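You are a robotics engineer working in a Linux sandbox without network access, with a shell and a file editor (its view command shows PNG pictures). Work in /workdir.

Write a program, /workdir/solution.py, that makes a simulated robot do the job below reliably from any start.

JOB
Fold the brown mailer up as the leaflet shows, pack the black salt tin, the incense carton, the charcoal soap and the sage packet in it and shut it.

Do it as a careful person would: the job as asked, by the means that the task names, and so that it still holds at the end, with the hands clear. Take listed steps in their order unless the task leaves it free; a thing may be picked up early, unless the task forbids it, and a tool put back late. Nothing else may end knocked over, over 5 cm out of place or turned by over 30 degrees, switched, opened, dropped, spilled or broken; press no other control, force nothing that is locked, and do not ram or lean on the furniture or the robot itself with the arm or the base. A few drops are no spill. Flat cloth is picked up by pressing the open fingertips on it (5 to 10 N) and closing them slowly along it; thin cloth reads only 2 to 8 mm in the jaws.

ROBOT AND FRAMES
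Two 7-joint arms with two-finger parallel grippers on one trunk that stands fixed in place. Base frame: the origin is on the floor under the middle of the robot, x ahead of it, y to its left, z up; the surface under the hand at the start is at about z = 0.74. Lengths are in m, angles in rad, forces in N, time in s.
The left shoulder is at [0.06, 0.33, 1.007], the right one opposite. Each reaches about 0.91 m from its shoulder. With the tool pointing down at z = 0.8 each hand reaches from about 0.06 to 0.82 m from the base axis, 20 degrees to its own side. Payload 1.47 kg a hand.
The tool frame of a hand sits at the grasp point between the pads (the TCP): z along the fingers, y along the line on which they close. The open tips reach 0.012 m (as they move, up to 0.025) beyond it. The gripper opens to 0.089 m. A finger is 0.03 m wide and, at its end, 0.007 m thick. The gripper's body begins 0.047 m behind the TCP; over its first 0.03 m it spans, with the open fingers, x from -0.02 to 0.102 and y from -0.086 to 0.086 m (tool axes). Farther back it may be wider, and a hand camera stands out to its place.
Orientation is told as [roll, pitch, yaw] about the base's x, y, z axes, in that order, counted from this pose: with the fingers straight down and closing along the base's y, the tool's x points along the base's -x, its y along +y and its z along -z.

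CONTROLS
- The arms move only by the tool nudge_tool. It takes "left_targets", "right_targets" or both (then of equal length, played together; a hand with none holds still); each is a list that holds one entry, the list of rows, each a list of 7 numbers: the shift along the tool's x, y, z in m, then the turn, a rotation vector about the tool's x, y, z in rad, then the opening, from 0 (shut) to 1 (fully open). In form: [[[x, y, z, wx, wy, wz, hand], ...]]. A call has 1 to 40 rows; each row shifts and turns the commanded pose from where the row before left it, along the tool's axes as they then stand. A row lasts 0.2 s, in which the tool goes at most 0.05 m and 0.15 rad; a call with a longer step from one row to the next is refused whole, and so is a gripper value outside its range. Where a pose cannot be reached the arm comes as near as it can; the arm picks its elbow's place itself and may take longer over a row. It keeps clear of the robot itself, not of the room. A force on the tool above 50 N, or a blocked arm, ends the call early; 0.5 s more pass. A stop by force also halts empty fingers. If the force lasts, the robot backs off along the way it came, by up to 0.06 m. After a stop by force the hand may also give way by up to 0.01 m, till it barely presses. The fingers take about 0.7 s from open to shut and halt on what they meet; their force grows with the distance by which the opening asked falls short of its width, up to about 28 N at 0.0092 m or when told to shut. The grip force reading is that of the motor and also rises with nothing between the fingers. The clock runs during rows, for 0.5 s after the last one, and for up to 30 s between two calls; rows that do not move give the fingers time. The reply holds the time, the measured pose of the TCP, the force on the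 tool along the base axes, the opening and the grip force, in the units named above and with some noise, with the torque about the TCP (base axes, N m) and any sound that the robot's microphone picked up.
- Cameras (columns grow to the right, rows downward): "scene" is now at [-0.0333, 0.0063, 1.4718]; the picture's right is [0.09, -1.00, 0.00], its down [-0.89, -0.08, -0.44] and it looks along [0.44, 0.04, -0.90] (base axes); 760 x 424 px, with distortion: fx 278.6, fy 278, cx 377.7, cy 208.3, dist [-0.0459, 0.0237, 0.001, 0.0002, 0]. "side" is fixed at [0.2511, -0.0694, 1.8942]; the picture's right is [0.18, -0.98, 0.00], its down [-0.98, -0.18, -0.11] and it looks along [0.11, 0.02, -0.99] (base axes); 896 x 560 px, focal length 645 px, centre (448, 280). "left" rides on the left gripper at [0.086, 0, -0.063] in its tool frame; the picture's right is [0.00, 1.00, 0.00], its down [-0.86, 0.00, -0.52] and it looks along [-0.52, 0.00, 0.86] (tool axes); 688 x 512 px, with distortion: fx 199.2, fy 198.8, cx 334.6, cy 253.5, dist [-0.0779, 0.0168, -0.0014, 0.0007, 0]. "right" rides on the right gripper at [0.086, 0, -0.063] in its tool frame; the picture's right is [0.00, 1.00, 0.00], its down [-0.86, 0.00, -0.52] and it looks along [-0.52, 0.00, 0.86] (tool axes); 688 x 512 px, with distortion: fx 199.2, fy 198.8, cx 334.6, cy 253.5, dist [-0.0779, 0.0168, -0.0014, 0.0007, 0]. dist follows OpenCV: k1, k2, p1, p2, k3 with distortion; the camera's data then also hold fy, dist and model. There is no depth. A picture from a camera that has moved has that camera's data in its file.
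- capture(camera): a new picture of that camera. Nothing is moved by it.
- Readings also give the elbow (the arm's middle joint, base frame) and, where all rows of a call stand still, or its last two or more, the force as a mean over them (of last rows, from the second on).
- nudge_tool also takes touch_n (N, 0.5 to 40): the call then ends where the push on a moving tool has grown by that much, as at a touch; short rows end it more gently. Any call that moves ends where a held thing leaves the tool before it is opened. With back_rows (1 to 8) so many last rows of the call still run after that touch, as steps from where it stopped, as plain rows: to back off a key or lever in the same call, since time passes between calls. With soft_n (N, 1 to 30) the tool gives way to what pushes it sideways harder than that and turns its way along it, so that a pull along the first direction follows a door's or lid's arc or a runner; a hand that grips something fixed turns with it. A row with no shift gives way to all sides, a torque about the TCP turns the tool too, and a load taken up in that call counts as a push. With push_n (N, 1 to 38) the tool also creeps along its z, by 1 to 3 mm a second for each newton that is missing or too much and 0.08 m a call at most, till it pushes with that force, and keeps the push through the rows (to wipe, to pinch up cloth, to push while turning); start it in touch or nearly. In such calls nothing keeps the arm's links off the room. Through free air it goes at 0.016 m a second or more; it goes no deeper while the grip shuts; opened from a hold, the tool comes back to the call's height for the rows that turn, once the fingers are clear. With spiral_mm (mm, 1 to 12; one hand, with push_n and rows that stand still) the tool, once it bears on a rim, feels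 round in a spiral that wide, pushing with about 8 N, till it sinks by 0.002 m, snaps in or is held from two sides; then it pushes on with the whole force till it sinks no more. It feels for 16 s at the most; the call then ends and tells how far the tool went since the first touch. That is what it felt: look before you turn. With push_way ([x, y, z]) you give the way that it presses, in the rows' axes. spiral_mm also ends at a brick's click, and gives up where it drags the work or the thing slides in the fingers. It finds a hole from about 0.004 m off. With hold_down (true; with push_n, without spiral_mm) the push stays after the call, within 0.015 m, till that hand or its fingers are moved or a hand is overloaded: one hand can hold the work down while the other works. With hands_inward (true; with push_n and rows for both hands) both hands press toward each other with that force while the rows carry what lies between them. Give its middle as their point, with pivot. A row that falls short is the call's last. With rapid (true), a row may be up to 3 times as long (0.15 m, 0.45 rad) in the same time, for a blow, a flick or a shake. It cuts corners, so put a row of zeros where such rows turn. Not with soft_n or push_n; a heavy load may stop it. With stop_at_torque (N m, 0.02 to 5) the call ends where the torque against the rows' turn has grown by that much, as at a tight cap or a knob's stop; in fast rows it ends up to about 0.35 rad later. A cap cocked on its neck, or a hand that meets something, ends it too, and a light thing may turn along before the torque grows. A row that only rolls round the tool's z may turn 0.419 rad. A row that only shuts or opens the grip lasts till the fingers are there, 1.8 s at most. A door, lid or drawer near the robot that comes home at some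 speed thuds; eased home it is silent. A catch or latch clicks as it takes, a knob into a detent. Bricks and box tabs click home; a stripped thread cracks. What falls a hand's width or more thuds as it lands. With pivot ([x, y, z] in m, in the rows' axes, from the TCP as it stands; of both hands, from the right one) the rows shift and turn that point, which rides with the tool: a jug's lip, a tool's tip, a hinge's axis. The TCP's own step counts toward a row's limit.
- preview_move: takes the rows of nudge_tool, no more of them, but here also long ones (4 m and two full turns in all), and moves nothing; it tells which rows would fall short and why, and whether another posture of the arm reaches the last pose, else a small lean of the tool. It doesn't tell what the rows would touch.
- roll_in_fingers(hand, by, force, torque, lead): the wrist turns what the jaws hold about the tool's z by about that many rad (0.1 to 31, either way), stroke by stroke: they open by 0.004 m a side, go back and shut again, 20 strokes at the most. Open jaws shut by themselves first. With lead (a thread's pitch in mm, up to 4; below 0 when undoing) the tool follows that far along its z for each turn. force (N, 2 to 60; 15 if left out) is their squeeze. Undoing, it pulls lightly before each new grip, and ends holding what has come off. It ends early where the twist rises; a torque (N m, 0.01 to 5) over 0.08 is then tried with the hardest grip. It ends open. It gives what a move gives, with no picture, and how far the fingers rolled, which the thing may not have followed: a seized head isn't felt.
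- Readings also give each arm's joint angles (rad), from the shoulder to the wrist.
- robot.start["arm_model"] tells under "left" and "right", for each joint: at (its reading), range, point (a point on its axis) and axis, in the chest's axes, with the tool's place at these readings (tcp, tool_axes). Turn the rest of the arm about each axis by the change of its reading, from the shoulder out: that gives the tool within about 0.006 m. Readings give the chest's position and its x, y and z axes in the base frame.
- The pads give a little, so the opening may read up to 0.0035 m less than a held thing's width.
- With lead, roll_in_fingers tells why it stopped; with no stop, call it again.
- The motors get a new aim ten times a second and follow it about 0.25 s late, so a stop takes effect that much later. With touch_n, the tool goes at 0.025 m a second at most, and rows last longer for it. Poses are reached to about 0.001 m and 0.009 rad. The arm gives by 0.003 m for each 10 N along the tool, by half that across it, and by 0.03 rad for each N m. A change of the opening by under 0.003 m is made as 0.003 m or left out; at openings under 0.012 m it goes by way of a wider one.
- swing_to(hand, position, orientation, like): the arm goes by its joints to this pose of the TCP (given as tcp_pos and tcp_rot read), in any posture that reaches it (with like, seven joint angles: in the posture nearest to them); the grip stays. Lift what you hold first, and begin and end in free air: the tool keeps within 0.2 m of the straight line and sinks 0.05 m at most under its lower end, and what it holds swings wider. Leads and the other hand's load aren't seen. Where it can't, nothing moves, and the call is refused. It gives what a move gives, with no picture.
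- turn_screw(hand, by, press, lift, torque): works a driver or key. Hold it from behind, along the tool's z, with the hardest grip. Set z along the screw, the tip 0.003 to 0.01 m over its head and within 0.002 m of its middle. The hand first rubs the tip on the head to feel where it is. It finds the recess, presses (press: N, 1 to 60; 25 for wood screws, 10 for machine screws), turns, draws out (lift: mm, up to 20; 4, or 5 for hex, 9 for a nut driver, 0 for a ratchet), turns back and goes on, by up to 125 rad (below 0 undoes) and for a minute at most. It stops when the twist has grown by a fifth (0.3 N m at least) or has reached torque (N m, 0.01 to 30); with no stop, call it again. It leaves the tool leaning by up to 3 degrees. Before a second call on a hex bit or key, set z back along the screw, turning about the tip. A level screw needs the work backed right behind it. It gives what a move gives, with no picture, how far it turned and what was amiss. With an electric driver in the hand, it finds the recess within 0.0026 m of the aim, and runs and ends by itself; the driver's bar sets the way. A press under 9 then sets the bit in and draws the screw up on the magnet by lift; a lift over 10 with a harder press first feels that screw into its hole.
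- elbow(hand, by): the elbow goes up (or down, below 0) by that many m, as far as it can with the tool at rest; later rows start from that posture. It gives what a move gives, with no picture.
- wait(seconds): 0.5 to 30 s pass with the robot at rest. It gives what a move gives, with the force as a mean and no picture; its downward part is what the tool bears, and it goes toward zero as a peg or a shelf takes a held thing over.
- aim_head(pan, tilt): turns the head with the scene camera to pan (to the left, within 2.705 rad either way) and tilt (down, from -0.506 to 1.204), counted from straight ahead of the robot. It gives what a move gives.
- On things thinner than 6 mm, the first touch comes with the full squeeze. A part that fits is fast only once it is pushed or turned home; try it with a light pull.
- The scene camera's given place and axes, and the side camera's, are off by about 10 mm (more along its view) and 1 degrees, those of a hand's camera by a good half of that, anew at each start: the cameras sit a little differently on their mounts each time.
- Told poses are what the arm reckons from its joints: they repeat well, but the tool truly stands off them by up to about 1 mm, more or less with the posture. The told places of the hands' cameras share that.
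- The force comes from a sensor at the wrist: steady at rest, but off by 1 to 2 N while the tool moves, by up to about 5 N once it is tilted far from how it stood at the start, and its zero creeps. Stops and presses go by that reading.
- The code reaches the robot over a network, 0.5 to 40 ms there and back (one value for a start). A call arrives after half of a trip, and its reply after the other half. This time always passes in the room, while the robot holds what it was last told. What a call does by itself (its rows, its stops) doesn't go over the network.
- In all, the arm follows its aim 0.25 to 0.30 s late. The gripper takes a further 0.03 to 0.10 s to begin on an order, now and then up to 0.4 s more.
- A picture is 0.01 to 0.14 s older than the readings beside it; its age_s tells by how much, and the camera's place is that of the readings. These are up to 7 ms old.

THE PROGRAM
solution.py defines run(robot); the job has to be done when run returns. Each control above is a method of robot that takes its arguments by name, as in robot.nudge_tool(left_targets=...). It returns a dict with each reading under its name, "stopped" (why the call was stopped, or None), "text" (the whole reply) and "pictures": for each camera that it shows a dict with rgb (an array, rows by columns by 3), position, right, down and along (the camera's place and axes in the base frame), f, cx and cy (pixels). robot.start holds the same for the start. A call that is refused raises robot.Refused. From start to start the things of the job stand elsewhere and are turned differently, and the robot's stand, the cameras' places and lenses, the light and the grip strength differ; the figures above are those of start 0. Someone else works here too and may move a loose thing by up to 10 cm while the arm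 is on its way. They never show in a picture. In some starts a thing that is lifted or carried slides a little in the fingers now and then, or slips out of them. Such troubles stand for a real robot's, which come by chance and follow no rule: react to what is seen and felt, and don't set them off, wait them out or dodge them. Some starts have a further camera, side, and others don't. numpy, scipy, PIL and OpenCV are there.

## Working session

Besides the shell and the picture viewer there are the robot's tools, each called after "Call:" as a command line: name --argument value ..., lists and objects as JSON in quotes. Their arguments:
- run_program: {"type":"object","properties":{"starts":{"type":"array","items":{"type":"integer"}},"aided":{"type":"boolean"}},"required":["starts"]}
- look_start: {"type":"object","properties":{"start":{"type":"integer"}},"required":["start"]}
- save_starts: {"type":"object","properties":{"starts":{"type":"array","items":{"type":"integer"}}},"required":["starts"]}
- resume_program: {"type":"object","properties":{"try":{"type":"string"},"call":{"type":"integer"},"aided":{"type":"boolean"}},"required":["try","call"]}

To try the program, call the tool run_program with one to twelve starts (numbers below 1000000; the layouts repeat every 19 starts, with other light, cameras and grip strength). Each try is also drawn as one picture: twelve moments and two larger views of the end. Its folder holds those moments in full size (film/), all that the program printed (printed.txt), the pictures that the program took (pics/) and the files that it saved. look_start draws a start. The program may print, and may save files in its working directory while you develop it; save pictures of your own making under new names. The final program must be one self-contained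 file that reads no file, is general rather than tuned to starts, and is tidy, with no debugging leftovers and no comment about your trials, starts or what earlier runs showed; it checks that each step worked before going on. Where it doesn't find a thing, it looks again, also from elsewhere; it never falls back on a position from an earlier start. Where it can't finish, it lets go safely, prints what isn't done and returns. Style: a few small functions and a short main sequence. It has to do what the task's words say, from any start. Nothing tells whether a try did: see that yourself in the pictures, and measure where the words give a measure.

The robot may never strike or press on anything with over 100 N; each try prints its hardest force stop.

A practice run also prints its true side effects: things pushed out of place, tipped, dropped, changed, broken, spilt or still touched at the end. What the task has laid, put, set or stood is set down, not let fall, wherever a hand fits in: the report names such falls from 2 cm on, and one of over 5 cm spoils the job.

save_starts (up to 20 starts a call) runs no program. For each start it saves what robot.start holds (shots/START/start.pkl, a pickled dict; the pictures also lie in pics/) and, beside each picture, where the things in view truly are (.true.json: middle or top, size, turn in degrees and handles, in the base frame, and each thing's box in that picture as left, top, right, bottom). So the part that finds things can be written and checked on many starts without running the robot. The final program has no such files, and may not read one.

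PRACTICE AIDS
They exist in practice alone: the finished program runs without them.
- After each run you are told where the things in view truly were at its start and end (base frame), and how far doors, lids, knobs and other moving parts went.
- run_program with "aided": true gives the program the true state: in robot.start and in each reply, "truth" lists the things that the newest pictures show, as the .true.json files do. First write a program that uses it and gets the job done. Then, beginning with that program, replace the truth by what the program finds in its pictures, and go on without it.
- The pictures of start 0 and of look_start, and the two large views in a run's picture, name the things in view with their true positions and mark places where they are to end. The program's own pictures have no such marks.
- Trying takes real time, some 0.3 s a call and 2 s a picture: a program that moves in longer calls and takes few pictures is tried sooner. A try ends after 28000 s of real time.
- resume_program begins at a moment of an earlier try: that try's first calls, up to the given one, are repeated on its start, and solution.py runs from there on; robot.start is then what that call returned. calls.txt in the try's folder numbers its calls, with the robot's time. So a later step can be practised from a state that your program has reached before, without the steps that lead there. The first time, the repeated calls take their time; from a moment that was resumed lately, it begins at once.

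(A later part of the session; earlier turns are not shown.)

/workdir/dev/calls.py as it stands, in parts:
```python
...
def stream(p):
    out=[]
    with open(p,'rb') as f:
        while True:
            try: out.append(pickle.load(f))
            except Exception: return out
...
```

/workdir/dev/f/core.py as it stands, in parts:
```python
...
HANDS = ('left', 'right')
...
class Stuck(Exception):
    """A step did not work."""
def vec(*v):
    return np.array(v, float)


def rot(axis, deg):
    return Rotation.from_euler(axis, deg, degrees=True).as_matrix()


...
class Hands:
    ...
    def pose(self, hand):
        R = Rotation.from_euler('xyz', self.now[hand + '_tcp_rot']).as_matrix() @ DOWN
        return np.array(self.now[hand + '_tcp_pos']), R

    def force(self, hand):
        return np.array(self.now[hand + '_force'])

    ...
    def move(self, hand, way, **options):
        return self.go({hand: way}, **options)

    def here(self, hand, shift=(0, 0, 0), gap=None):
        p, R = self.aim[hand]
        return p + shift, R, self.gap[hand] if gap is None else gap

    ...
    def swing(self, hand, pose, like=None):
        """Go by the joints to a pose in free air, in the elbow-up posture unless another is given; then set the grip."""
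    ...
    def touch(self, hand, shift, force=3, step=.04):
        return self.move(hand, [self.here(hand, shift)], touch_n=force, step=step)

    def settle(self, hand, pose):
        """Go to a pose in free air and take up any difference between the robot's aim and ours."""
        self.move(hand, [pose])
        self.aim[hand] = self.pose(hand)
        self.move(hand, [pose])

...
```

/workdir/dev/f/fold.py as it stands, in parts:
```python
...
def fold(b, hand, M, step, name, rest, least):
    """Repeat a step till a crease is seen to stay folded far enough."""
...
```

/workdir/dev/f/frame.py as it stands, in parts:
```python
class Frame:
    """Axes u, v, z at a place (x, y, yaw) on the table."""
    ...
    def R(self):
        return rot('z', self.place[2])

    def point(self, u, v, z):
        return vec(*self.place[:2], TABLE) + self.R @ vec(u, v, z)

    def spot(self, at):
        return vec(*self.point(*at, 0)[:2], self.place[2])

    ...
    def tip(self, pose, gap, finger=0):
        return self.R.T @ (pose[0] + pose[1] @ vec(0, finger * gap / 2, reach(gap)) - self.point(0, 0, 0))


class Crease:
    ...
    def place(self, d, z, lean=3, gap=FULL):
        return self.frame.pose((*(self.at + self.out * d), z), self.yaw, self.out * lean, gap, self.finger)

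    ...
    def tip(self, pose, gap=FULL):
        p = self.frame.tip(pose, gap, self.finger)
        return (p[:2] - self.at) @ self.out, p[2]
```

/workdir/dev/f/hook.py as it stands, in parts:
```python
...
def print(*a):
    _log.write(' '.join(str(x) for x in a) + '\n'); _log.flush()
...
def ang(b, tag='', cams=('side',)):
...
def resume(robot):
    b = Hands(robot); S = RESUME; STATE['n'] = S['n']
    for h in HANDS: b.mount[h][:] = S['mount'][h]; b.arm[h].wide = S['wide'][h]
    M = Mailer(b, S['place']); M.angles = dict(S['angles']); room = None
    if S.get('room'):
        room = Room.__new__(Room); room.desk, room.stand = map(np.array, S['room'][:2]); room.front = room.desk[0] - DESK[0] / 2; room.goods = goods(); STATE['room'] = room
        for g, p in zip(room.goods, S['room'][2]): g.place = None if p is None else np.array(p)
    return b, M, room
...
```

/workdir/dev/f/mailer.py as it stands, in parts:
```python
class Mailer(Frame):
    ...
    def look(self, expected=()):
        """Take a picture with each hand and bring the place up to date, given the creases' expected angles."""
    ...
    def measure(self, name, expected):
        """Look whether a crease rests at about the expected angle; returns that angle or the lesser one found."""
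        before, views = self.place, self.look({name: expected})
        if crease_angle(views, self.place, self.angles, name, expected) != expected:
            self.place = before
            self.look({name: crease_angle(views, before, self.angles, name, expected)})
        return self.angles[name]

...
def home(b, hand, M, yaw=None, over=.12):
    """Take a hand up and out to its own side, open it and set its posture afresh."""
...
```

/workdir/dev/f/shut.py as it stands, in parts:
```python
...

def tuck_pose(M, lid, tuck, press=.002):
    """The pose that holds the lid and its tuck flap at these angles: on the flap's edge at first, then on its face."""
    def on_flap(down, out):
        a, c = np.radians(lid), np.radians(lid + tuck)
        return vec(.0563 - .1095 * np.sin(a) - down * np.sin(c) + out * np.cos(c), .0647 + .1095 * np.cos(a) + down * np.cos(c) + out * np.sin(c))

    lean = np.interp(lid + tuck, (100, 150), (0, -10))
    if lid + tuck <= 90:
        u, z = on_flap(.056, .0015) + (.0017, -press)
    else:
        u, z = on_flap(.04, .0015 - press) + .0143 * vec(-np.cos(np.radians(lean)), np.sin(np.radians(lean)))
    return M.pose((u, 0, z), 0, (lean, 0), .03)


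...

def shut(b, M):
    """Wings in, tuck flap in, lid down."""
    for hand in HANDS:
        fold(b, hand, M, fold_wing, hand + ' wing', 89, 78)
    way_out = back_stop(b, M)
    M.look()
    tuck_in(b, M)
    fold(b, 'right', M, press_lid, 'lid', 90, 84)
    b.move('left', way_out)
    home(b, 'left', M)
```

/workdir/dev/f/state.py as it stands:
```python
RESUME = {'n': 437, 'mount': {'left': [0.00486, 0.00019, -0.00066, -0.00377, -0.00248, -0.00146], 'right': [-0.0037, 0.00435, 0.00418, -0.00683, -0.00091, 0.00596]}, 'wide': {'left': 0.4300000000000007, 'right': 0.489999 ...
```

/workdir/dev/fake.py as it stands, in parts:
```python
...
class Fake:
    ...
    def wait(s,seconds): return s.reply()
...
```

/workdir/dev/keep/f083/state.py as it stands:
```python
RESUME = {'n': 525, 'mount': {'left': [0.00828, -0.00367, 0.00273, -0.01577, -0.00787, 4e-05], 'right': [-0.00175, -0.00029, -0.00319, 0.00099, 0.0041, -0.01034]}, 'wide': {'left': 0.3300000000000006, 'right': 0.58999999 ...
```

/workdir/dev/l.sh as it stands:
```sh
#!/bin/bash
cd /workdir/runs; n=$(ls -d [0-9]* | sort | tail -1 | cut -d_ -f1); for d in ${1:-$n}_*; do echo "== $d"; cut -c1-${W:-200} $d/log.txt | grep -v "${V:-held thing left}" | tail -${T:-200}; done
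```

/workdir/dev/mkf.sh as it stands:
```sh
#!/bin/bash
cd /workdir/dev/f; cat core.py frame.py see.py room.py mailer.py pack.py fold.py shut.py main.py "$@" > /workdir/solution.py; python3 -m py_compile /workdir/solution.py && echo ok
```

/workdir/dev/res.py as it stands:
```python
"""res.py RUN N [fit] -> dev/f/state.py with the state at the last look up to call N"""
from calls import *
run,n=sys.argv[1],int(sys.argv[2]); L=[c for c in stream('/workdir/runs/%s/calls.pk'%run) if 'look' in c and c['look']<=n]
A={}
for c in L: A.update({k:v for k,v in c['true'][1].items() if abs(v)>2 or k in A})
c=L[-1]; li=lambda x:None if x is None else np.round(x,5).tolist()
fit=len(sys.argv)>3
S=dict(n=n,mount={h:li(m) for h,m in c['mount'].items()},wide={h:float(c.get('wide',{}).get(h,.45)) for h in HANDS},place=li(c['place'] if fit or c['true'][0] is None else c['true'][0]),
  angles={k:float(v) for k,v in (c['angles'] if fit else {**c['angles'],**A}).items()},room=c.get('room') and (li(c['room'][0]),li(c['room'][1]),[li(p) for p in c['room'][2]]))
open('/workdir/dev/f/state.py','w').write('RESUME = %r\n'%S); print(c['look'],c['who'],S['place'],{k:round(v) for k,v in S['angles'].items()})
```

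View /workdir/tmp/v.png

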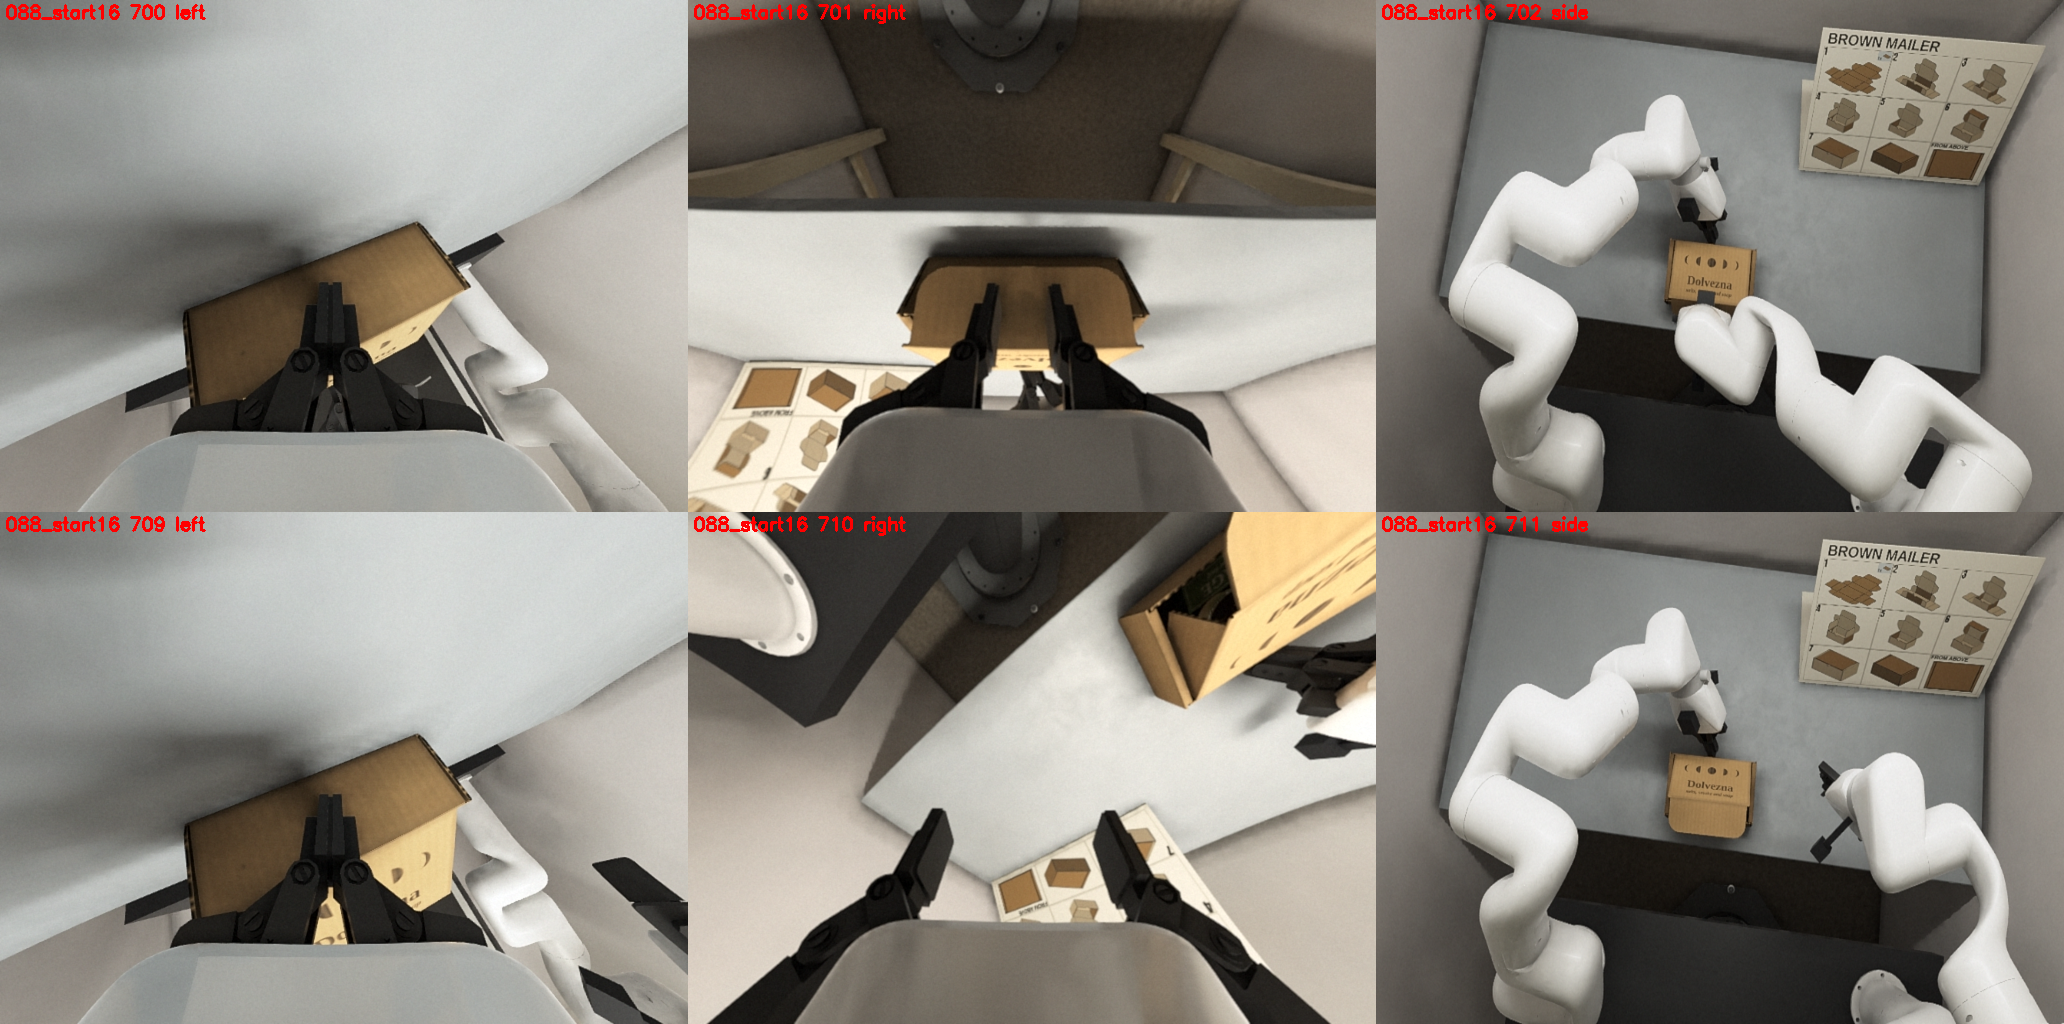

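```bash
cd /workdir && dev/py dev/res.py 088_start16 689 fit && cat > dev/f/e.py <<'E'
def rep(b, M, tag):
    h = 'right'
    ang(b, '%s %s F%s' % (tag, np.round(M.tip(b.pose(h), b.gap[h]) * 1e3, 1), np.round(M.R.T @ b.force(h), 1)), ('side', 'right'))
def run(robot):
    b, M, room = resume(robot)
    b.swing('right', M.pose((-.03, -.2, .27), -20, (0, 0), .03))
    b.settle('right', tuck_pose(M, 1, 10, -.02))
    b.move('right', [tuck_pose(M, 1, 10, -.005)])
    b.touch('right', (0, 0, -.012), 4)
    way = [(1, 10), (3, 75), (50, 78), (70, 73), (85, 56), (50, 84), (52, 104), (56, 110), (62, 111), (68, 108)]
    for p, q in zip(way, way[1:]):
        A = np.linspace(p, q, 10)
        for part in (np.split(A, [3, 5, 7]) if q == (50, 84) else np.split(A, [5]) if q == (52, 104) else [A]):
            b.move('right', [tuck_pose(M, *a) for a in part], step=.008, touch_n=25)
            rep(b, M, str(np.round(part[-1])))
    b.move('right', [b.here('right', M.R @ vec(-.012, 0, .002))], step=.003); rep(b, M, 'back')
    b.move('right', [M.pose((-.13, 0, .09), 0, (-10, 0), .03)], step=.008); rep(b, M, 'far')
E
dev/mkf.sh hook.py state.py e.py; grep -n -E "^(68[5-9]|690) " runs/088_start16/calls.txt
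```

```text
688 shut [0.40007, 0.07519, 0.0915] {'front': 90, 'back': 89, 'tuck': 9, 'lid': 0, 'left back ear': 90, 'left front ear': 90, 'right back ear': 90, 'right front ear': 90, 'left wall': 90, 'left rim': 90, 'left lining': 90, 'right wall': 90, 'right rim': 90, 'right lining': 90, 'left wing': 89, 'right wing': 89}
ok
685:685 1140.9 s nudge_tool
686:686 1141.9 s nudge_tool
687:687 1141.9 s capture
688:688 1142.0 s capture
689:689 1143.0 s capture
690:690 1148.5 s swing_to
```

Call:
resume_program --try "088_start16" --call 689 --aided true

```text
start 16: the program ran to its end; ended at 1191 s after 51 calls; force stops 0; side effects: none; picture: runs/092_start16/film.png
truly, at the start (base frame, m): brown mailer middle [0.579, 0.186, 0.741], turned -160.0 degrees; black salt tin middle [0.454, 0.414, 0.749], turned -171.0 degrees; brown mailer inside top [0.58, 0.183, 0.743], turned -160.0 degrees; incense carton middle [0.37, 0.506, 0.749], turned 110.0 degrees; charcoal soap middle [0.468, -0.153, 0.749], turned -139.0 degrees; sage packet middle [0.405, 0.0, 0.749], turned -148.0 degrees; brown mailer right lid wing middle [0.54, -0.014, 0.741], turned to 0.0 degrees (shut 90.0, open 0.0); brown mailer right back ear middle [0.501, 0.066, 0.741], turned to 0.0 degrees (shut 90.0, open 0.0); brown mailer right inner wall middle [0.397, 0.12, 0.741], turned to 0.0 degrees (shut 90.0, open 0.0); brown mailer right wall top middle [0.429, 0.132, 0.741], turned to 0.0 degrees (shut 90.0, open 0.0); brown mailer right outer wall middle [0.462, 0.144, 0.741], turned to -0.0 degrees (shut 90.0, open 0.0); brown mailer lid middle [0.639, 0.022, 0.741], turned to -0.0 degrees (shut 90.0, open 0.0); brown mailer tuck flap middle [0.667, -0.055, 0.741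], turned to -0.0 degrees (shut 90.0, open 0.0); brown mailer back wall middle [0.609, 0.104, 0.741], turned to -0.0 degrees (shut 90.0, open 0.0); brown mailer right front ear middle [0.441, 0.228, 0.741], turned to -0.0 degrees (shut 90.0, open 0.0); brown mailer front wall middle [0.549, 0.269, 0.741], turned to 0.0 degrees (shut 90.0, open 0.0)
truly, at the end (base frame, m): brown mailer middle [0.402, 0.076, 0.741], turned -89.0 degrees; black salt tin middle [0.415, 0.077, 0.753], turned 154.0 degrees; brown mailer inside top [0.406, 0.076, 0.743], turned -89.0 degrees; incense carton middle [0.42, 0.131, 0.752], turned -1.0 degrees; charcoal soap middle [0.422, 0.02, 0.752], turned -177.0 degrees; sage packet middle [0.372, 0.076, 0.752], turned -89.0 degrees; brown mailer back wall middle [0.458, 0.077, 0.773], turned to 91.2 degrees (shut 90.0, open 0.0); brown mailer tuck flap middle [0.34, 0.074, 0.868], turned to 38.1 degrees (shut 90.0, open 0.0); brown mailer lid middle [0.413, 0.076, 0.837], turned to 52.6 degrees (shut 90.0, open 0.0); brown mailer left back ear middle [0.43, 0.167, 0.771], turned to 89.5 degrees (shut 90.0, open 0.0); brown mailer right back ear middle [0.435, -0.013, 0.771], turned to 89.5 degrees (shut 90.0, open 0.0); brown mailer front wall middle [0.345, 0.075, 0.773], turned to 89.8 degrees (shut 90.0, open 0.0); brown mailer left lid wing middle [0.397, 0.158, 0.818], turned to 90.6 degrees (shut 90.0, open 0.0); brown mailer left inner wall middle [0.4, 0.162, 0.773], turned to 85.2 degrees (shut 90.0, open 0.0); brown mailer left wall top middle [0.4, 0.166, 0.804], turned to 94.1 degrees (shut 90.0, open 0.0); brown mailer left outer wall middle [0.4, 0.169, 0.773], turned to 89.6 degrees (shut 90.0, open 0.0)
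truly, parts that move: brown mailer right lid wing turns from 90 (shut) to 0 (open) degrees: 0 at the start, -0.6 to 92.7 on the way, 92.6 at the end; brown mailer right back ear turns from 90 (shut) to 0 (open) degrees: 0 at the start, -1.6 to 132.4 on the way, 89.5 at the end; brown mailer right inner wall turns from 90 (shut) to 0 (open) degrees: 0 at the start, 0 to 107.1 on the way, 86.1 at the end; brown mailer right wall top turns from 90 (shut) to 0 (open) degrees: 0 at the start, -0.3 to 99.3 on the way, 93.3 at the end; brown mailer right outer wall turns from 90 (shut) to 0 (open) degrees: -0 at the start, -0 to 91.8 on the way, 89.6 at the end; brown mailer lid turns from 90 (shut) to 0 (open) degrees: -0 at the start, -2 to 86.8 on the way, 52.6 at the end; brown mailer tuck flap turns from 90 (shut) to 0 (open) degrees: -0 at the start, -0 to 76.2 on the way, 38.1 at the end; brown mailer back wall turns from 90 (shut) to 0 (open) degrees: -0 at the start, -0 to 91.2 on the way, 91.2 at the end
```

```bash
cd /workdir && dev/l.sh
```

```text
== 092_start16
698 [ 3. 75.] [ -2.8   0.5 187.8] F[-2.1 -1.1  3.8] [0.401 0.076 0.   ] back=89.5 lbe=89.5 ll=85.2 lr=94.1 lw=89.6 lg=90.7 lid=5.2 rbe=89.5 rg=92.6 tuck=73.0
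701 [50. 78.] [-73.7  -0.1 109.4] F[-2.4  1.   2.5] [0.403 0.076 0.   ] back=91.2 front=89.5 lid=49.9 tuck=76.2
704 [70. 73.] [-84.9  -0.3  67.5] F[-2.5  0.   1.8]  lid=70.3 tuck=71.2
707 [85. 56.] [-91.7  -0.1  40.9] F[-1.   0.   1.3]  lid=84.5 rfe=89.5 tuck=55.8
710 [77. 62.] [-91.   -0.2  56.9] F[-2.1  0.4  0.8]  lid=77.6 tuck=58.6
713 [69. 68.] [-87.6  -0.3  71.2] F[-2.9 -0.2  0.9]  lid=71.9 tuck=60.8
716 [62. 75.] [-82.5  -0.3  86.2] F[-3.4 -0.3  1.4]  lid=66.9
719 [50. 84.] [-70.7  -0.  105.9] F[-2.6  0.4  1.7]  lid=62.1 tuck=54.9
722 [51. 93.] [-66.9   0.2  99.8] F[-3.3  0.1  2.2]  lid=67.9 tuck=49.3
725 [ 52. 104.] [-61.1   0.   93. ] F[-3.  -0.2  1.7]  lid=73.7 tuck=42.9
728 [ 56. 110.] [-58.   -0.1  84.8] F[-1.5 -0.2  1.4]  lid=78.4
731 [ 62. 111.] [-59.2   0.2  74.1] F[-1.1  0.1  1.8]  lfe=89.5 lid=84.1
734 [ 68. 108.] [-60.4   0.5  68.1] F[-0.8 -2.9  9.1]  lid=86.7 tuck=32.5
737 back [-73.6   0.1  67.4] F[ 0.2 -1.   4.6] [0.401 0.076 1.   ] rr=93.3
740 far [-130.6   -0.2   90. ] F[-0.3  0.1  0.1]  lid=52.6 tuck=38.1
```

```bash
cd /workdir; grep -l "85, 56" -r runs/*/solution.py 2>/dev/null | head -3; ls runs/060* | head -20
```

```text
runs/074_start0/solution.py
runs/074_start10/solution.py
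runs/075_start0/solution.py
calls.pk
calls.txt
film
film.png
log.txt
pics
printed.txt
shots.pk
solution.py
```

```bash
cd /workdir && cat > dev/t1.py <<'E'
from calls import *
for run in '088_start11 088_start3 088_start16 084_start1 084_start6 084_start8 078_start0 074_start10'.split():
    S=stream('/workdir/runs/%s/calls.pk'%run); L=[c for c in S if 'look' in c]
    i=[k for k,c in enumerate(L) if 'tuck_in' in c['who']][0]
    a,b=L[i-1],L[i]; R=rot('z',a['place'][2])
    f=lambda p:np.round(np.r_[(R.T@np.r_[(p-a['place'])[:2],0])[:2]*1e3,p[2]-a['place'][2]],1)
    print(run,'true before',f(a['true'][0]),'true after',f(b['true'][0]),{k:round(b['true'][1].get(k,0),1) for k in ('lid','tuck','back','front')})
E
dev/py dev/t1.py
```

```text
088_start11 true before [ 2.7 -1.6 -0.5] true after [ 1.7 -1.7  0.5] {'lid': 67.7, 'tuck': 103.6, 'back': 90.3, 'front': 89.8}
088_start3 true before [ 1.3 -1.  -0.3] true after [ 1.3 -2.   0.7] {'lid': 67.6, 'tuck': 103.7, 'back': 90.2, 'front': 89.9}
088_start16 true before [ 0.9  0.8 -0.1] true after [3.9 0.8 0.9] {'lid': 77.1, 'tuck': 72.9, 'back': 91.2, 'front': 90.9}
084_start1 true before [ 2.   0.5 -0.8] true after [ 2.  -0.5  0.2] {'lid': 68.5, 'tuck': 103.5, 'back': 90.3, 'front': 90.0}
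084_start6 true before [ 2.5 -0.9 -1.1] true after [ 2.5 -1.9 -0.1] {'lid': 68.1, 'tuck': 103.7, 'back': 90.3, 'front': 90.0}
084_start8 true before [1.2 0.8 0.2] true after [ 1.1 -0.2  1.2] {'lid': 68.9, 'tuck': 103.3, 'back': 90.2, 'front': 89.9}
078_start0 true before [ 1.8 -0.2 -0.9] true after [ 2.7 -1.3  0.1] {'lid': 67.5, 'tuck': 103.9, 'back': 90.4, 'front': 90.0}
074_start10 true before [ 1.5 -0.8 -0.6] true after [ 1.5 -0.8  0.4] {'lid': 66.2, 'tuck': 104.2, 'back': 90.4, 'front': 89.9}
```

```bash
cd /workdir && cat >> dev/t1.py <<'E'
    for l in (a,b):
        c=[c for c in S if 'n' in c and c['n']<=l['look']][-1]; F=Frame(l['true'][0])
        print('     left tip',np.round(F.tip(pose(c,'left'),0)*1e3,1),np.round(F.R.T@c['left_force'],1), 'est', np.round(Frame(l['place']).tip(pose(c,'left'),0)*1e3,1))
E
dev/py dev/t1.py | grep -v before
```

```text
     left tip [71.1  1.1 34.6] [ 0.8 -1.2  1.2] est [73.8 -1.2 34.6]
     left tip [71.5 -0.5 34.3] [-0.3 -1.4  1. ] est [70.4  0.5 34.3]
     left tip [71.3 -1.7 35. ] [1.  0.5 1. ] est [72.6 -3.1 35. ]
     left tip [71.2 -2.  34.4] [ 0.3 -0.1  0.8] est [69.6 -0.4 34.4]
     left tip [71.7  2.5 35. ] [ 0.   0.3 -0.5] est [72.6  3.2 35. ]
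     left tip [70.3  1.4 36. ] [3.1 0.5 0. ] est [71.   2.6 36. ]
     left tip [71.5 -1.2 34.9] [ 0.4 -0.2 -0.4] est [73.4 -1.6 34.9]
     left tip [71.7 -1.7 35. ] [ 0.3 -0.4 -0.8] est [70.6 -1.5 35. ]
     left tip [71.4  1.4 34.8] [ 0.5  0.2 -0.4] est [73.9 -0.9 34.8]
     left tip [71.5  1.5 34.3] [-0.2  0.6  0.2] est [70.4  1.5 34.3]
     left tip [71.6  0.6 35.4] [ 0.1 -0.4 -0.6] est [72.7  1.6 35.4]
     left tip [71.3  0.6 35. ] [-0.  -0.5 -0.7] est [72.1  1.  35. ]
     left tip [71.6 -1.  34.6] [ 1.5 -0.   0. ] est [73.3 -2.4 34.6]
     left tip [70.2 -1.2 34.5] [1.2 0.3 0.4] est [70.3 -1.1 34.5]
     left tip [71.9  1.5 34.9] [ 0.7 -0.2 -0.2] est [73.4 -0.  34.9]
     left tip [71.6  0.4 34.7] [ 0.4 -0.8 -0.1] est [71.9  0.6 34.7]
```

```bash
cd /workdir && cat > dev/f/e.py <<'E'
def rep(b, M, tag):
    h = 'right'
    ang(b, '%s %s F%s' % (tag, np.round(M.tip(b.pose(h), b.gap[h]) * 1e3, 1), np.round(M.R.T @ b.force(h), 1)), ('side', 'right'))
def run(robot):
    b, M, room = resume(robot)
    b.move('left', [b.here('left', M.R @ vec(-.0015, 0, 0))])
    M.place[:2] = M.point(M.tip(b.pose('left'), 0)[0] - .0713, 0, 0)[:2]; print(M.place)
    b.swing('right', M.pose((-.03, -.2, .27), -20, (0, 0), .03))
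    b.settle('right', tuck_pose(M, 1, 10, -.02))
    b.move('right', [tuck_pose(M, 1, 10, -.005)])
    b.touch('right', (0, 0, -.012), 4)
    way = [(1, 10), (3, 75), (50, 80), (72, 80), (81, 70), (74, 82), (64, 88), (53, 92), (52, 104), (56, 110), (62, 111), (68, 108)]
    for p, q in zip(way, way[1:]):
        b.move('right', [tuck_pose(M, *a, .001) for a in np.linspace(p, q, 10)], step=.008, touch_n=25)
        rep(b, M, str(q))
    b.move('right', [b.here('right', M.R @ vec(-.012, 0, .002))], step=.003); rep(b, M, 'back')
    b.move('right', [M.pose((-.13, 0, .09), 0, (-10, 0), .03)], step=.008); rep(b, M, 'far')
E
dev/mkf.sh hook.py state.py e.py
```

```text
ok
```

Call:
resume_program --try "088_start16" --call 689 --aided true

```text
start 16: the program ran to its end; ended at 1194 s after 46 calls; force stops 0; side effects: none; picture: runs/093_start16/film.png
truly, at the start (base frame, m): brown mailer middle [0.579, 0.186, 0.741], turned -160.0 degrees; black salt tin middle [0.454, 0.414, 0.749], turned -171.0 degrees; brown mailer inside top [0.58, 0.183, 0.743], turned -160.0 degrees; incense carton middle [0.37, 0.506, 0.749], turned 110.0 degrees; charcoal soap middle [0.468, -0.153, 0.749], turned -139.0 degrees; sage packet middle [0.405, 0.0, 0.749], turned -148.0 degrees; brown mailer right lid wing middle [0.54, -0.014, 0.741], turned to 0.0 degrees (shut 90.0, open 0.0); brown mailer right back ear middle [0.501, 0.066, 0.741], turned to 0.0 degrees (shut 90.0, open 0.0); brown mailer right inner wall middle [0.397, 0.12, 0.741], turned to 0.0 degrees (shut 90.0, open 0.0); brown mailer right wall top middle [0.429, 0.132, 0.741], turned to 0.0 degrees (shut 90.0, open 0.0); brown mailer right outer wall middle [0.462, 0.144, 0.741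], turned to -0.0 degrees (shut 90.0, open 0.0); brown mailer lid middle [0.639, 0.022, 0.741], turned to -0.0 degrees (shut 90.0, open 0.0); brown mailer tuck flap middle [0.667, -0.055, 0.741], turned to -0.0 degrees (shut 90.0, open 0.0); brown mailer back wall middle [0.609, 0.104, 0.741], turned to -0.0 degrees (shut 90.0, open 0.0); brown mailer right front ear middle [0.441, 0.228, 0.741], turned to -0.0 degrees (shut 90.0, open 0.0); brown mailer front wall middle [0.549, 0.269, 0.741], turned to 0.0 degrees (shut 90.0, open 0.0)
truly, at the end (base frame, m): brown mailer middle [0.4, 0.076, 0.741], turned -89.0 degrees; brown mailer back wall middle [0.457, 0.077, 0.773], turned to 90.4 degrees (shut 90.0, open 0.0); brown mailer lid middle [0.404, 0.076, 0.823], turned to 70.1 degrees (shut 90.0, open 0.0); brown mailer tuck flap middle [0.35, 0.075, 0.813], turned to 102.8 degrees (shut 90.0, open 0.0); brown mailer front wall middle [0.344, 0.075, 0.773], turned to 89.5 degrees (shut 90.0, open 0.0); brown mailer left lid wing middle [0.395, 0.158, 0.801], turned to 90.6 degrees (shut 90.0, open 0.0); brown mailer left inner wall middle [0.399, 0.162, 0.773], turned to 85.2 degrees (shut 90.0, open 0.0); brown mailer left wall top middle [0.399, 0.166, 0.804], turned to 94.1 degrees (shut 90.0, open 0.0); brown mailer left outer wall middle [0.399, 0.169, 0.773], turned to 89.6 degrees (shut 90.0, open 0.0); brown mailer right lid wing middle [0.398, -0.005, 0.801], turned to 92.6 degrees (shut 90.0, open 0.0); brown mailer right inner wall middle [0.402, -0.01, 0.773], turned to 86.1 degrees (shut 90.0, open 0.0); brown mailer right wall top middle [0.402, -0.014, 0.804], turned to 93.3 degrees (shut 90.0, open 0.0); brown mailer right outer wall middle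 [0.402, -0.018, 0.773], turned to 89.6 degrees (shut 90.0, open 0.0)
truly, parts that move: brown mailer right lid wing turns from 90 (shut) to 0 (open) degrees: 0 at the start, 0 to 92.6 on the way, 92.6 at the end; brown mailer right back ear turns from 90 (shut) to 0 (open) degrees: 0 at the start, 0 to 0 on the way, 0 at the end; brown mailer right inner wall turns from 90 (shut) to 0 (open) degrees: 0 at the start, 0 to 86.1 on the way, 86.1 at the end; brown mailer right wall top turns from 90 (shut) to 0 (open) degrees: 0 at the start, 0 to 93.3 on the way, 93.3 at the end; brown mailer right outer wall turns from 90 (shut) to 0 (open) degrees: -0 at the start, -0 to 89.6 on the way, 89.6 at the end; brown mailer lid turns from 90 (shut) to 0 (open) degrees: -0 at the start, -0 to 81.8 on the way, 70.1 at the end; brown mailer tuck flap turns from 90 (shut) to 0 (open) degrees: -0 at the start, -0 to 110.1 on the way, 102.8 at the end; brown mailer back wall turns from 90 (shut) to 0 (open) degrees: -0 at the start, -0 to 91.2 on the way, 90.4 at the end
```

```bash
cd /workdir && dev/l.sh
```

```text
== 093_start16
[0.401 0.075 0.091]
699 (3, 75) [ -3.8   1.1 188.1] F[-1.7 -0.8  3.7] [0.4   0.076 0.   ] back=89.5 ll=85.2 lr=94.1 lw=89.6 lg=90.6 lid=5.8 rl=86.1 rr=93.3 rg=92.6 tuck=71.1
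702 (50, 80) [-74.1   0.8 108.9] F[-2.7  1.   2.6] [0.402 0.076 1.   ] back=91.2 front=89.5 lid=50.7 tuck=77.1
705 (72, 80) [-82.1   0.8  60.3] F[-3.7 -0.1  1.7]  lid=73.2
708 (81, 70) [-86.4   0.7  44.7] F[-2.8  0.2  1.1]  lid=81.8 tuck=67.1
711 (74, 82) [-81.6   1.   54.8] F[-4.4 -0.4  0.8]  lid=76.2 tuck=76.1
714 (64, 88) [-77.1   1.   74.7] F[-4.5 -0.4  1. ]  lid=66.3 tuck=82.5
717 (53, 92) [-70.3   0.5  95.3] F[-4.2 -0.4  1.5]  lid=56.0 tuck=87.1
720 (52, 104) [-62.7   1.   93.3] F[-4.3  0.5  1.6]  lid=54.9 tuck=100.5
723 (56, 110) [-60.    0.9  84.7] F[-4.2  0.6  1.7]  lid=58.6 tuck=108.5
726 (62, 111) [-60.8   1.4  73.6] F[-3.7 -0.4  1.6]  lid=64.7 tuck=110.1
729 (68, 108) [-63.5   1.4  63.3] F[-2.6 -0.5  2.2]  lid=70.3 tuck=107.6
732 back [-74.4   1.4  65.1] F[-0.4  0.1  0.2] [0.4   0.076 1.   ] tuck=102.8
735 far [-130.5    0.2   89.3] F[-0.3  0.   0.3]  
```

```bash
cd /workdir && cp -r dev/f dev/keep/f093 && python3 - <<'E'
import re
p='dev/f/shut.py'; s=open(p).read()
i=s.index('def tuck_pose')
s=s[:i]+'''def tuck_pose(M, lid, tuck, press=.0015):
    """The pose that holds the lid and its tuck flap at these angles: on the flap's edge at first, then on its face."""
    def on_flap(down, out):
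        a, c = np.radians(lid), np.radians(lid + tuck)
        return vec(.0563 - .1095 * np.sin(a) - down * np.sin(c) + out * np.cos(c), .0647 + .1095 * np.cos(a) + down * np.cos(c) + out * np.sin(c))

    lean = np.interp(lid + tuck, (100, 150), (0, -10))
    if lid + tuck <= 90:
        u, z = on_flap(.056, .0015) + (.0017, -press)
    else:
        u, z = on_flap(.04, .0015 - press) + .0143 * vec(-np.cos(np.radians(lean)), np.sin(np.radians(lean)))
    return M.pose((u, 0, z), 0, (lean, 0), .03)


def back_stop(b, M):
    """Set the left fingertips against the back of the box, so that it can't be pushed away; returns their way out."""
    def at(u, v, z):
        return M.pose((u, v, z), 175, (30, 22))

    b.swing('left', at(.09, .22, .15))
    b.move('left', [at(.095, .17, .05)])
    b.settle('left', at(.09, 0, .035))
    b.move('left', [at(.0695, 0, .035)], step=.01)
    return [at(.09, 0, .035), at(.095, .17, .05), at(.09, .22, .15)]


def tuck_in(b, M):
    """Crease the tuck flap and the lid, let the lid rise again and lead the flap's tip in behind the front wall."""
    lid, tuck = M.angles['lid'], min(M.angles['tuck'], 60)
    way = [(1, 10), (3, 75), (50, 80), (72, 80)] if lid < 20 else [(lid, tuck), (76, 62)]
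    way += [(81, 70), (74, 82), (64, 88), (52, 92), (51, 104), (56, 110), (62, 111), (68, 108)]
    b.swing('right', M.pose((-.03, -.2, .27), -20, (0, 0), .03))
    M.look()
    M.place = M.spot((M.tip(b.pose('left'), 0)[0] - .0713, 0))
    b.move('right', [M.pose((-.03, -.1, .27), 0, (0, 0), .03), tuck_pose(M, *way[0], -.03)])
    b.settle('right', tuck_pose(M, *way[0], -.02))
    b.move('right', [tuck_pose(M, *way[0])], touch_n=4)
    b.move('right', [tuck_pose(M, *angles) for p, q in zip(way, way[1:]) for angles in np.linspace(p, q, 10)], step=.008, touch_n=25)
    b.move('right', [b.here('right', M.R @ vec(-.035, 0, .006))], step=.004)


def press_lid(b, M):
    b.move('right', [M.pose((-.03, 0, .16), 0, (0, 0), .03)])
    b.move('right', [M.pose((-.035, 0, z), 0, (0, 0), .03) for z in (.1, .061)], touch_n=12)
    b.robot.wait(seconds=3)


def shut(b, M):
    """Wings in, tuck flap in, lid down."""
    for hand in HANDS:
        fold(b, hand, M, fold_wing, hand + ' wing', 89, 78)
    way_out = back_stop(b, M)
    for _ in range(7):
        tucked = M.angles['lid'] > 56 and M.angles['tuck'] > 75
        step, lid, M.angles['tuck'] = (press_lid, 90, 90) if tucked else (tuck_in, 68, M.angles['tuck'])
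        step(b, M)
    b.move('left', way_out)
    home(b, 'left', M)
'''
i=s.index('def shut(')
s=s[:i]+'''def shut(b, M):
    """Wings in, tuck flap in, lid down."""
    for hand in HANDS:
        fold(b, hand, M, fold_wing, hand + ' wing', 89, 78)
    way_out, tucked, lid = back_stop(b, M), False, 0
    for _ in range(7):
        step, lid, tuck = (press_lid, 90, 90) if tucked else (tuck_in, 68, 103)
        step(b, M)
        home(b, 'right', M, -40, over=.17)
        M.angles['tuck'] = tuck
        lid, tuck = M.measure('lid', lid), M.measure('tuck', tuck)
        tucked = lid > 56 and tuck > 75
        if tucked and lid > 84:
            break
    b.move('left', way_out)
    home(b, 'left', M)
    if not tucked or lid <= 84:
        raise Stuck('the lid does not stay shut')
'''
open(p,'w').write(s)
E
cat > dev/f/e.py <<'E'
def run(robot):
    b, M, room = resume(robot)
    b.move('left', [b.here('left', M.R @ vec(-.0015, 0, 0))])
    b.swing('right', M.pose((-.03, -.2, .27), -20, (0, 0), .03))
    b.settle('right', tuck_pose(M, 1, 10, -.02))
    b.move('right', [tuck_pose(M, 1, 10, -.005)])
    b.touch('right', (0, 0, -.012), 4)
    way = [(1, 10), (3, 75), (50, 78), (70, 73), (85, 56), (50, 84), (52, 104), (56, 110), (62, 111), (68, 108)]
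    b.move('right', [tuck_pose(M, *angles) for p, q in zip(way, way[1:]) for angles in np.linspace(p, q, 10)], step=.008, touch_n=25)
    b.move('right', [b.here('right', M.R @ vec(-.035, 0, .006))], step=.004)
    home(b, 'right', M, -40, over=.17)
    M.angles['tuck'] = 103
    lid, tuck = M.measure('lid', 68), M.measure('tuck', 103)
    tucked = lid > 56 and tuck > 75
    for _ in range(4):
        step, lid, tuck = (press_lid, 90, 90) if tucked else (tuck_in, 68, 103)
        step(b, M)
        home(b, 'right', M, -40, over=.17)
        M.angles['tuck'] = tuck
        lid, tuck = M.measure('lid', lid), M.measure('tuck', tuck)
        tucked = lid > 56 and tuck > 75
        if tucked and lid > 84:
            break
E
dev/mkf.sh hook.py state.py e.py
```

```text
ok
```

Call:
resume_program --try "088_start16" --call 689 --aided true

```text
start 16: the program ran to its end; ended at 1259 s after 60 calls; force stops 0; side effects: none; picture: runs/094_start16/film.png
truly, at the start (base frame, m): brown mailer middle [0.579, 0.186, 0.741], turned -160.0 degrees; black salt tin middle [0.454, 0.414, 0.749], turned -171.0 degrees; brown mailer inside top [0.58, 0.183, 0.743], turned -160.0 degrees; incense carton middle [0.37, 0.506, 0.749], turned 110.0 degrees; charcoal soap middle [0.468, -0.153, 0.749], turned -139.0 degrees; sage packet middle [0.405, 0.0, 0.749], turned -148.0 degrees; brown mailer right lid wing middle [0.54, -0.014, 0.741], turned to 0.0 degrees (shut 90.0, open 0.0); brown mailer right back ear middle [0.501, 0.066, 0.741], turned to 0.0 degrees (shut 90.0, open 0.0); brown mailer right inner wall middle [0.397, 0.12, 0.741], turned to 0.0 degrees (shut 90.0, open 0.0); brown mailer right wall top middle [0.429, 0.132, 0.741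], turned to 0.0 degrees (shut 90.0, open 0.0); brown mailer right outer wall middle [0.462, 0.144, 0.741], turned to -0.0 degrees (shut 90.0, open 0.0); brown mailer lid middle [0.639, 0.022, 0.741], turned to -0.0 degrees (shut 90.0, open 0.0); brown mailer tuck flap middle [0.667, -0.055, 0.741], turned to -0.0 degrees (shut 90.0, open 0.0); brown mailer back wall middle [0.609, 0.104, 0.741], turned to -0.0 degrees (shut 90.0, open 0.0); brown mailer right front ear middle [0.441, 0.228, 0.741], turned to -0.0 degrees (shut 90.0, open 0.0); brown mailer front wall middle [0.549, 0.269, 0.741], turned to 0.0 degrees (shut 90.0, open 0.0)
truly, at the end (base frame, m): brown mailer middle [0.401, 0.077, 0.741], turned -89.0 degrees; brown mailer inside top [0.405, 0.077, 0.743], turned -89.0 degrees; brown mailer back wall middle [0.457, 0.078, 0.773], turned to 90.6 degrees (shut 90.0, open 0.0); brown mailer lid middle [0.401, 0.077, 0.802], turned to 91.5 degrees (shut 90.0, open 0.0); brown mailer left inner wall middle [0.399, 0.163, 0.773], turned to 85.3 degrees (shut 90.0, open 0.0); brown mailer left wall top middle [0.399, 0.167, 0.804], turned to 94.1 degrees (shut 90.0, open 0.0); brown mailer left outer wall middle [0.399, 0.17, 0.773], turned to 89.6 degrees (shut 90.0, open 0.0); brown mailer right lid wing middle [0.404, -0.004, 0.779], turned to 92.6 degrees (shut 90.0, open 0.0); brown mailer right inner wall middle [0.402, -0.01, 0.773], turned to 86.1 degrees (shut 90.0, open 0.0); brown mailer right wall top middle [0.402, -0.013, 0.804], turned to 93.2 degrees (shut 90.0, open 0.0); brown mailer right outer wall middle [0.402, -0.017, 0.773], turned to 89.6 degrees (shut 90.0, open 0.0); brown mailer tuck flap middle [0.347, 0.076, 0.772], turned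 to 88.1 degrees (shut 90.0, open 0.0); brown mailer front wall middle [0.344, 0.076, 0.773], turned to 89.8 degrees (shut 90.0, open 0.0); leaflet middle [0.75, -0.307, 0.873], turned -87.0 degrees
truly, parts that move: brown mailer right lid wing turns from 90 (shut) to 0 (open) degrees: 0 at the start, 0 to 92.6 on the way, 92.6 at the end; brown mailer right back ear turns from 90 (shut) to 0 (open) degrees: 0 at the start, 0 to 0 on the way, 0 at the end; brown mailer right inner wall turns from 90 (shut) to 0 (open) degrees: 0 at the start, 0 to 86.1 on the way, 86.1 at the end; brown mailer right wall top turns from 90 (shut) to 0 (open) degrees: 0 at the start, 0 to 93.3 on the way, 93.2 at the end; brown mailer right outer wall turns from 90 (shut) to 0 (open) degrees: -0 at the start, -0 to 89.6 on the way, 89.6 at the end; brown mailer lid turns from 90 (shut) to 0 (open) degrees: -0 at the start, -0 to 91.5 on the way, 91.5 at the end; brown mailer tuck flap turns from 90 (shut) to 0 (open) degrees: -0 at the start, -0 to 109.4 on the way, 88.1 at the end; brown mailer back wall turns from 90 (shut) to 0 (open) degrees: -0 at the start, -0 to 91.2 on the way, 90.6 at the end
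```

```bash
cd /workdir && dev/l.sh; dev/py dev/calls.py 094_start16 0 2000 r | cut -c1-130 | grep -E "tuck_in|press"
```

```text
== 094_start16
705  e[-0.8  1.6  0.8] back=91/89 ll=85/90 lr=94/90 lw=90/90 lg=91/89 lid=45/68 rl=86/90 rr=93/90 rw=90/90 rg=93/89
706 crease lid 47
706 crease lid 47
708  e[-1.2  1.1  0.6] 
711  e[-1.1  1.2  0.7] 
712 crease tuck 52
712 crease tuck 49
714  e[-1.3  0.6  0.5] 
719 tuck_in e[-1.2  0.7  1.1] 
733  e[-0.8  0.3  0.7] lid=69/68
734 crease lid 68
736  e[-0.7  0.5  0.7] 
737 crease tuck 103
745  e[-2.2  0.6  0.4] lid=92/90
746 crease lid 90
748  e[-1.7  0.4  0.5] 
749 crease tuck 90
721 tuck_in nu |r tip[-81.1  -1.4 165.8] g30 F[0.  0.  0.6]
724 tuck_in nu |r tip[-79.6  -0.4 134.5] g30 F[-0.6  0.1  0.5]
725 tuck_in nu |r tip[-80.7  -0.5  55.4] g30 F[-3.4 -0.7  0.9]
726 tuck_in nu |r tip[-59.4   0.3  85.6] g30 F[-3.7  0.2  1.6]
727 tuck_in nu |r tip[-63.2  -0.   63.4] g30 F[-2.8 -0.2  1.4]
728 tuck_in nu |r tip[-98.2  -0.5  68.2] g30 F[-0.4  0.   0.2]
738 press_lid nu |r tip[-30.8  -0.4 160.2] g30 F[-0.6  0.   0.2]
739 press_lid nu |r tip[-35.8  -0.7  63. ] g30 F[-1.5 -0.3  4.1]
740 press_lid wa |r tip[-35.8  -0.7  63. ] g30 F[-1.7 -0.6  4.1]
```

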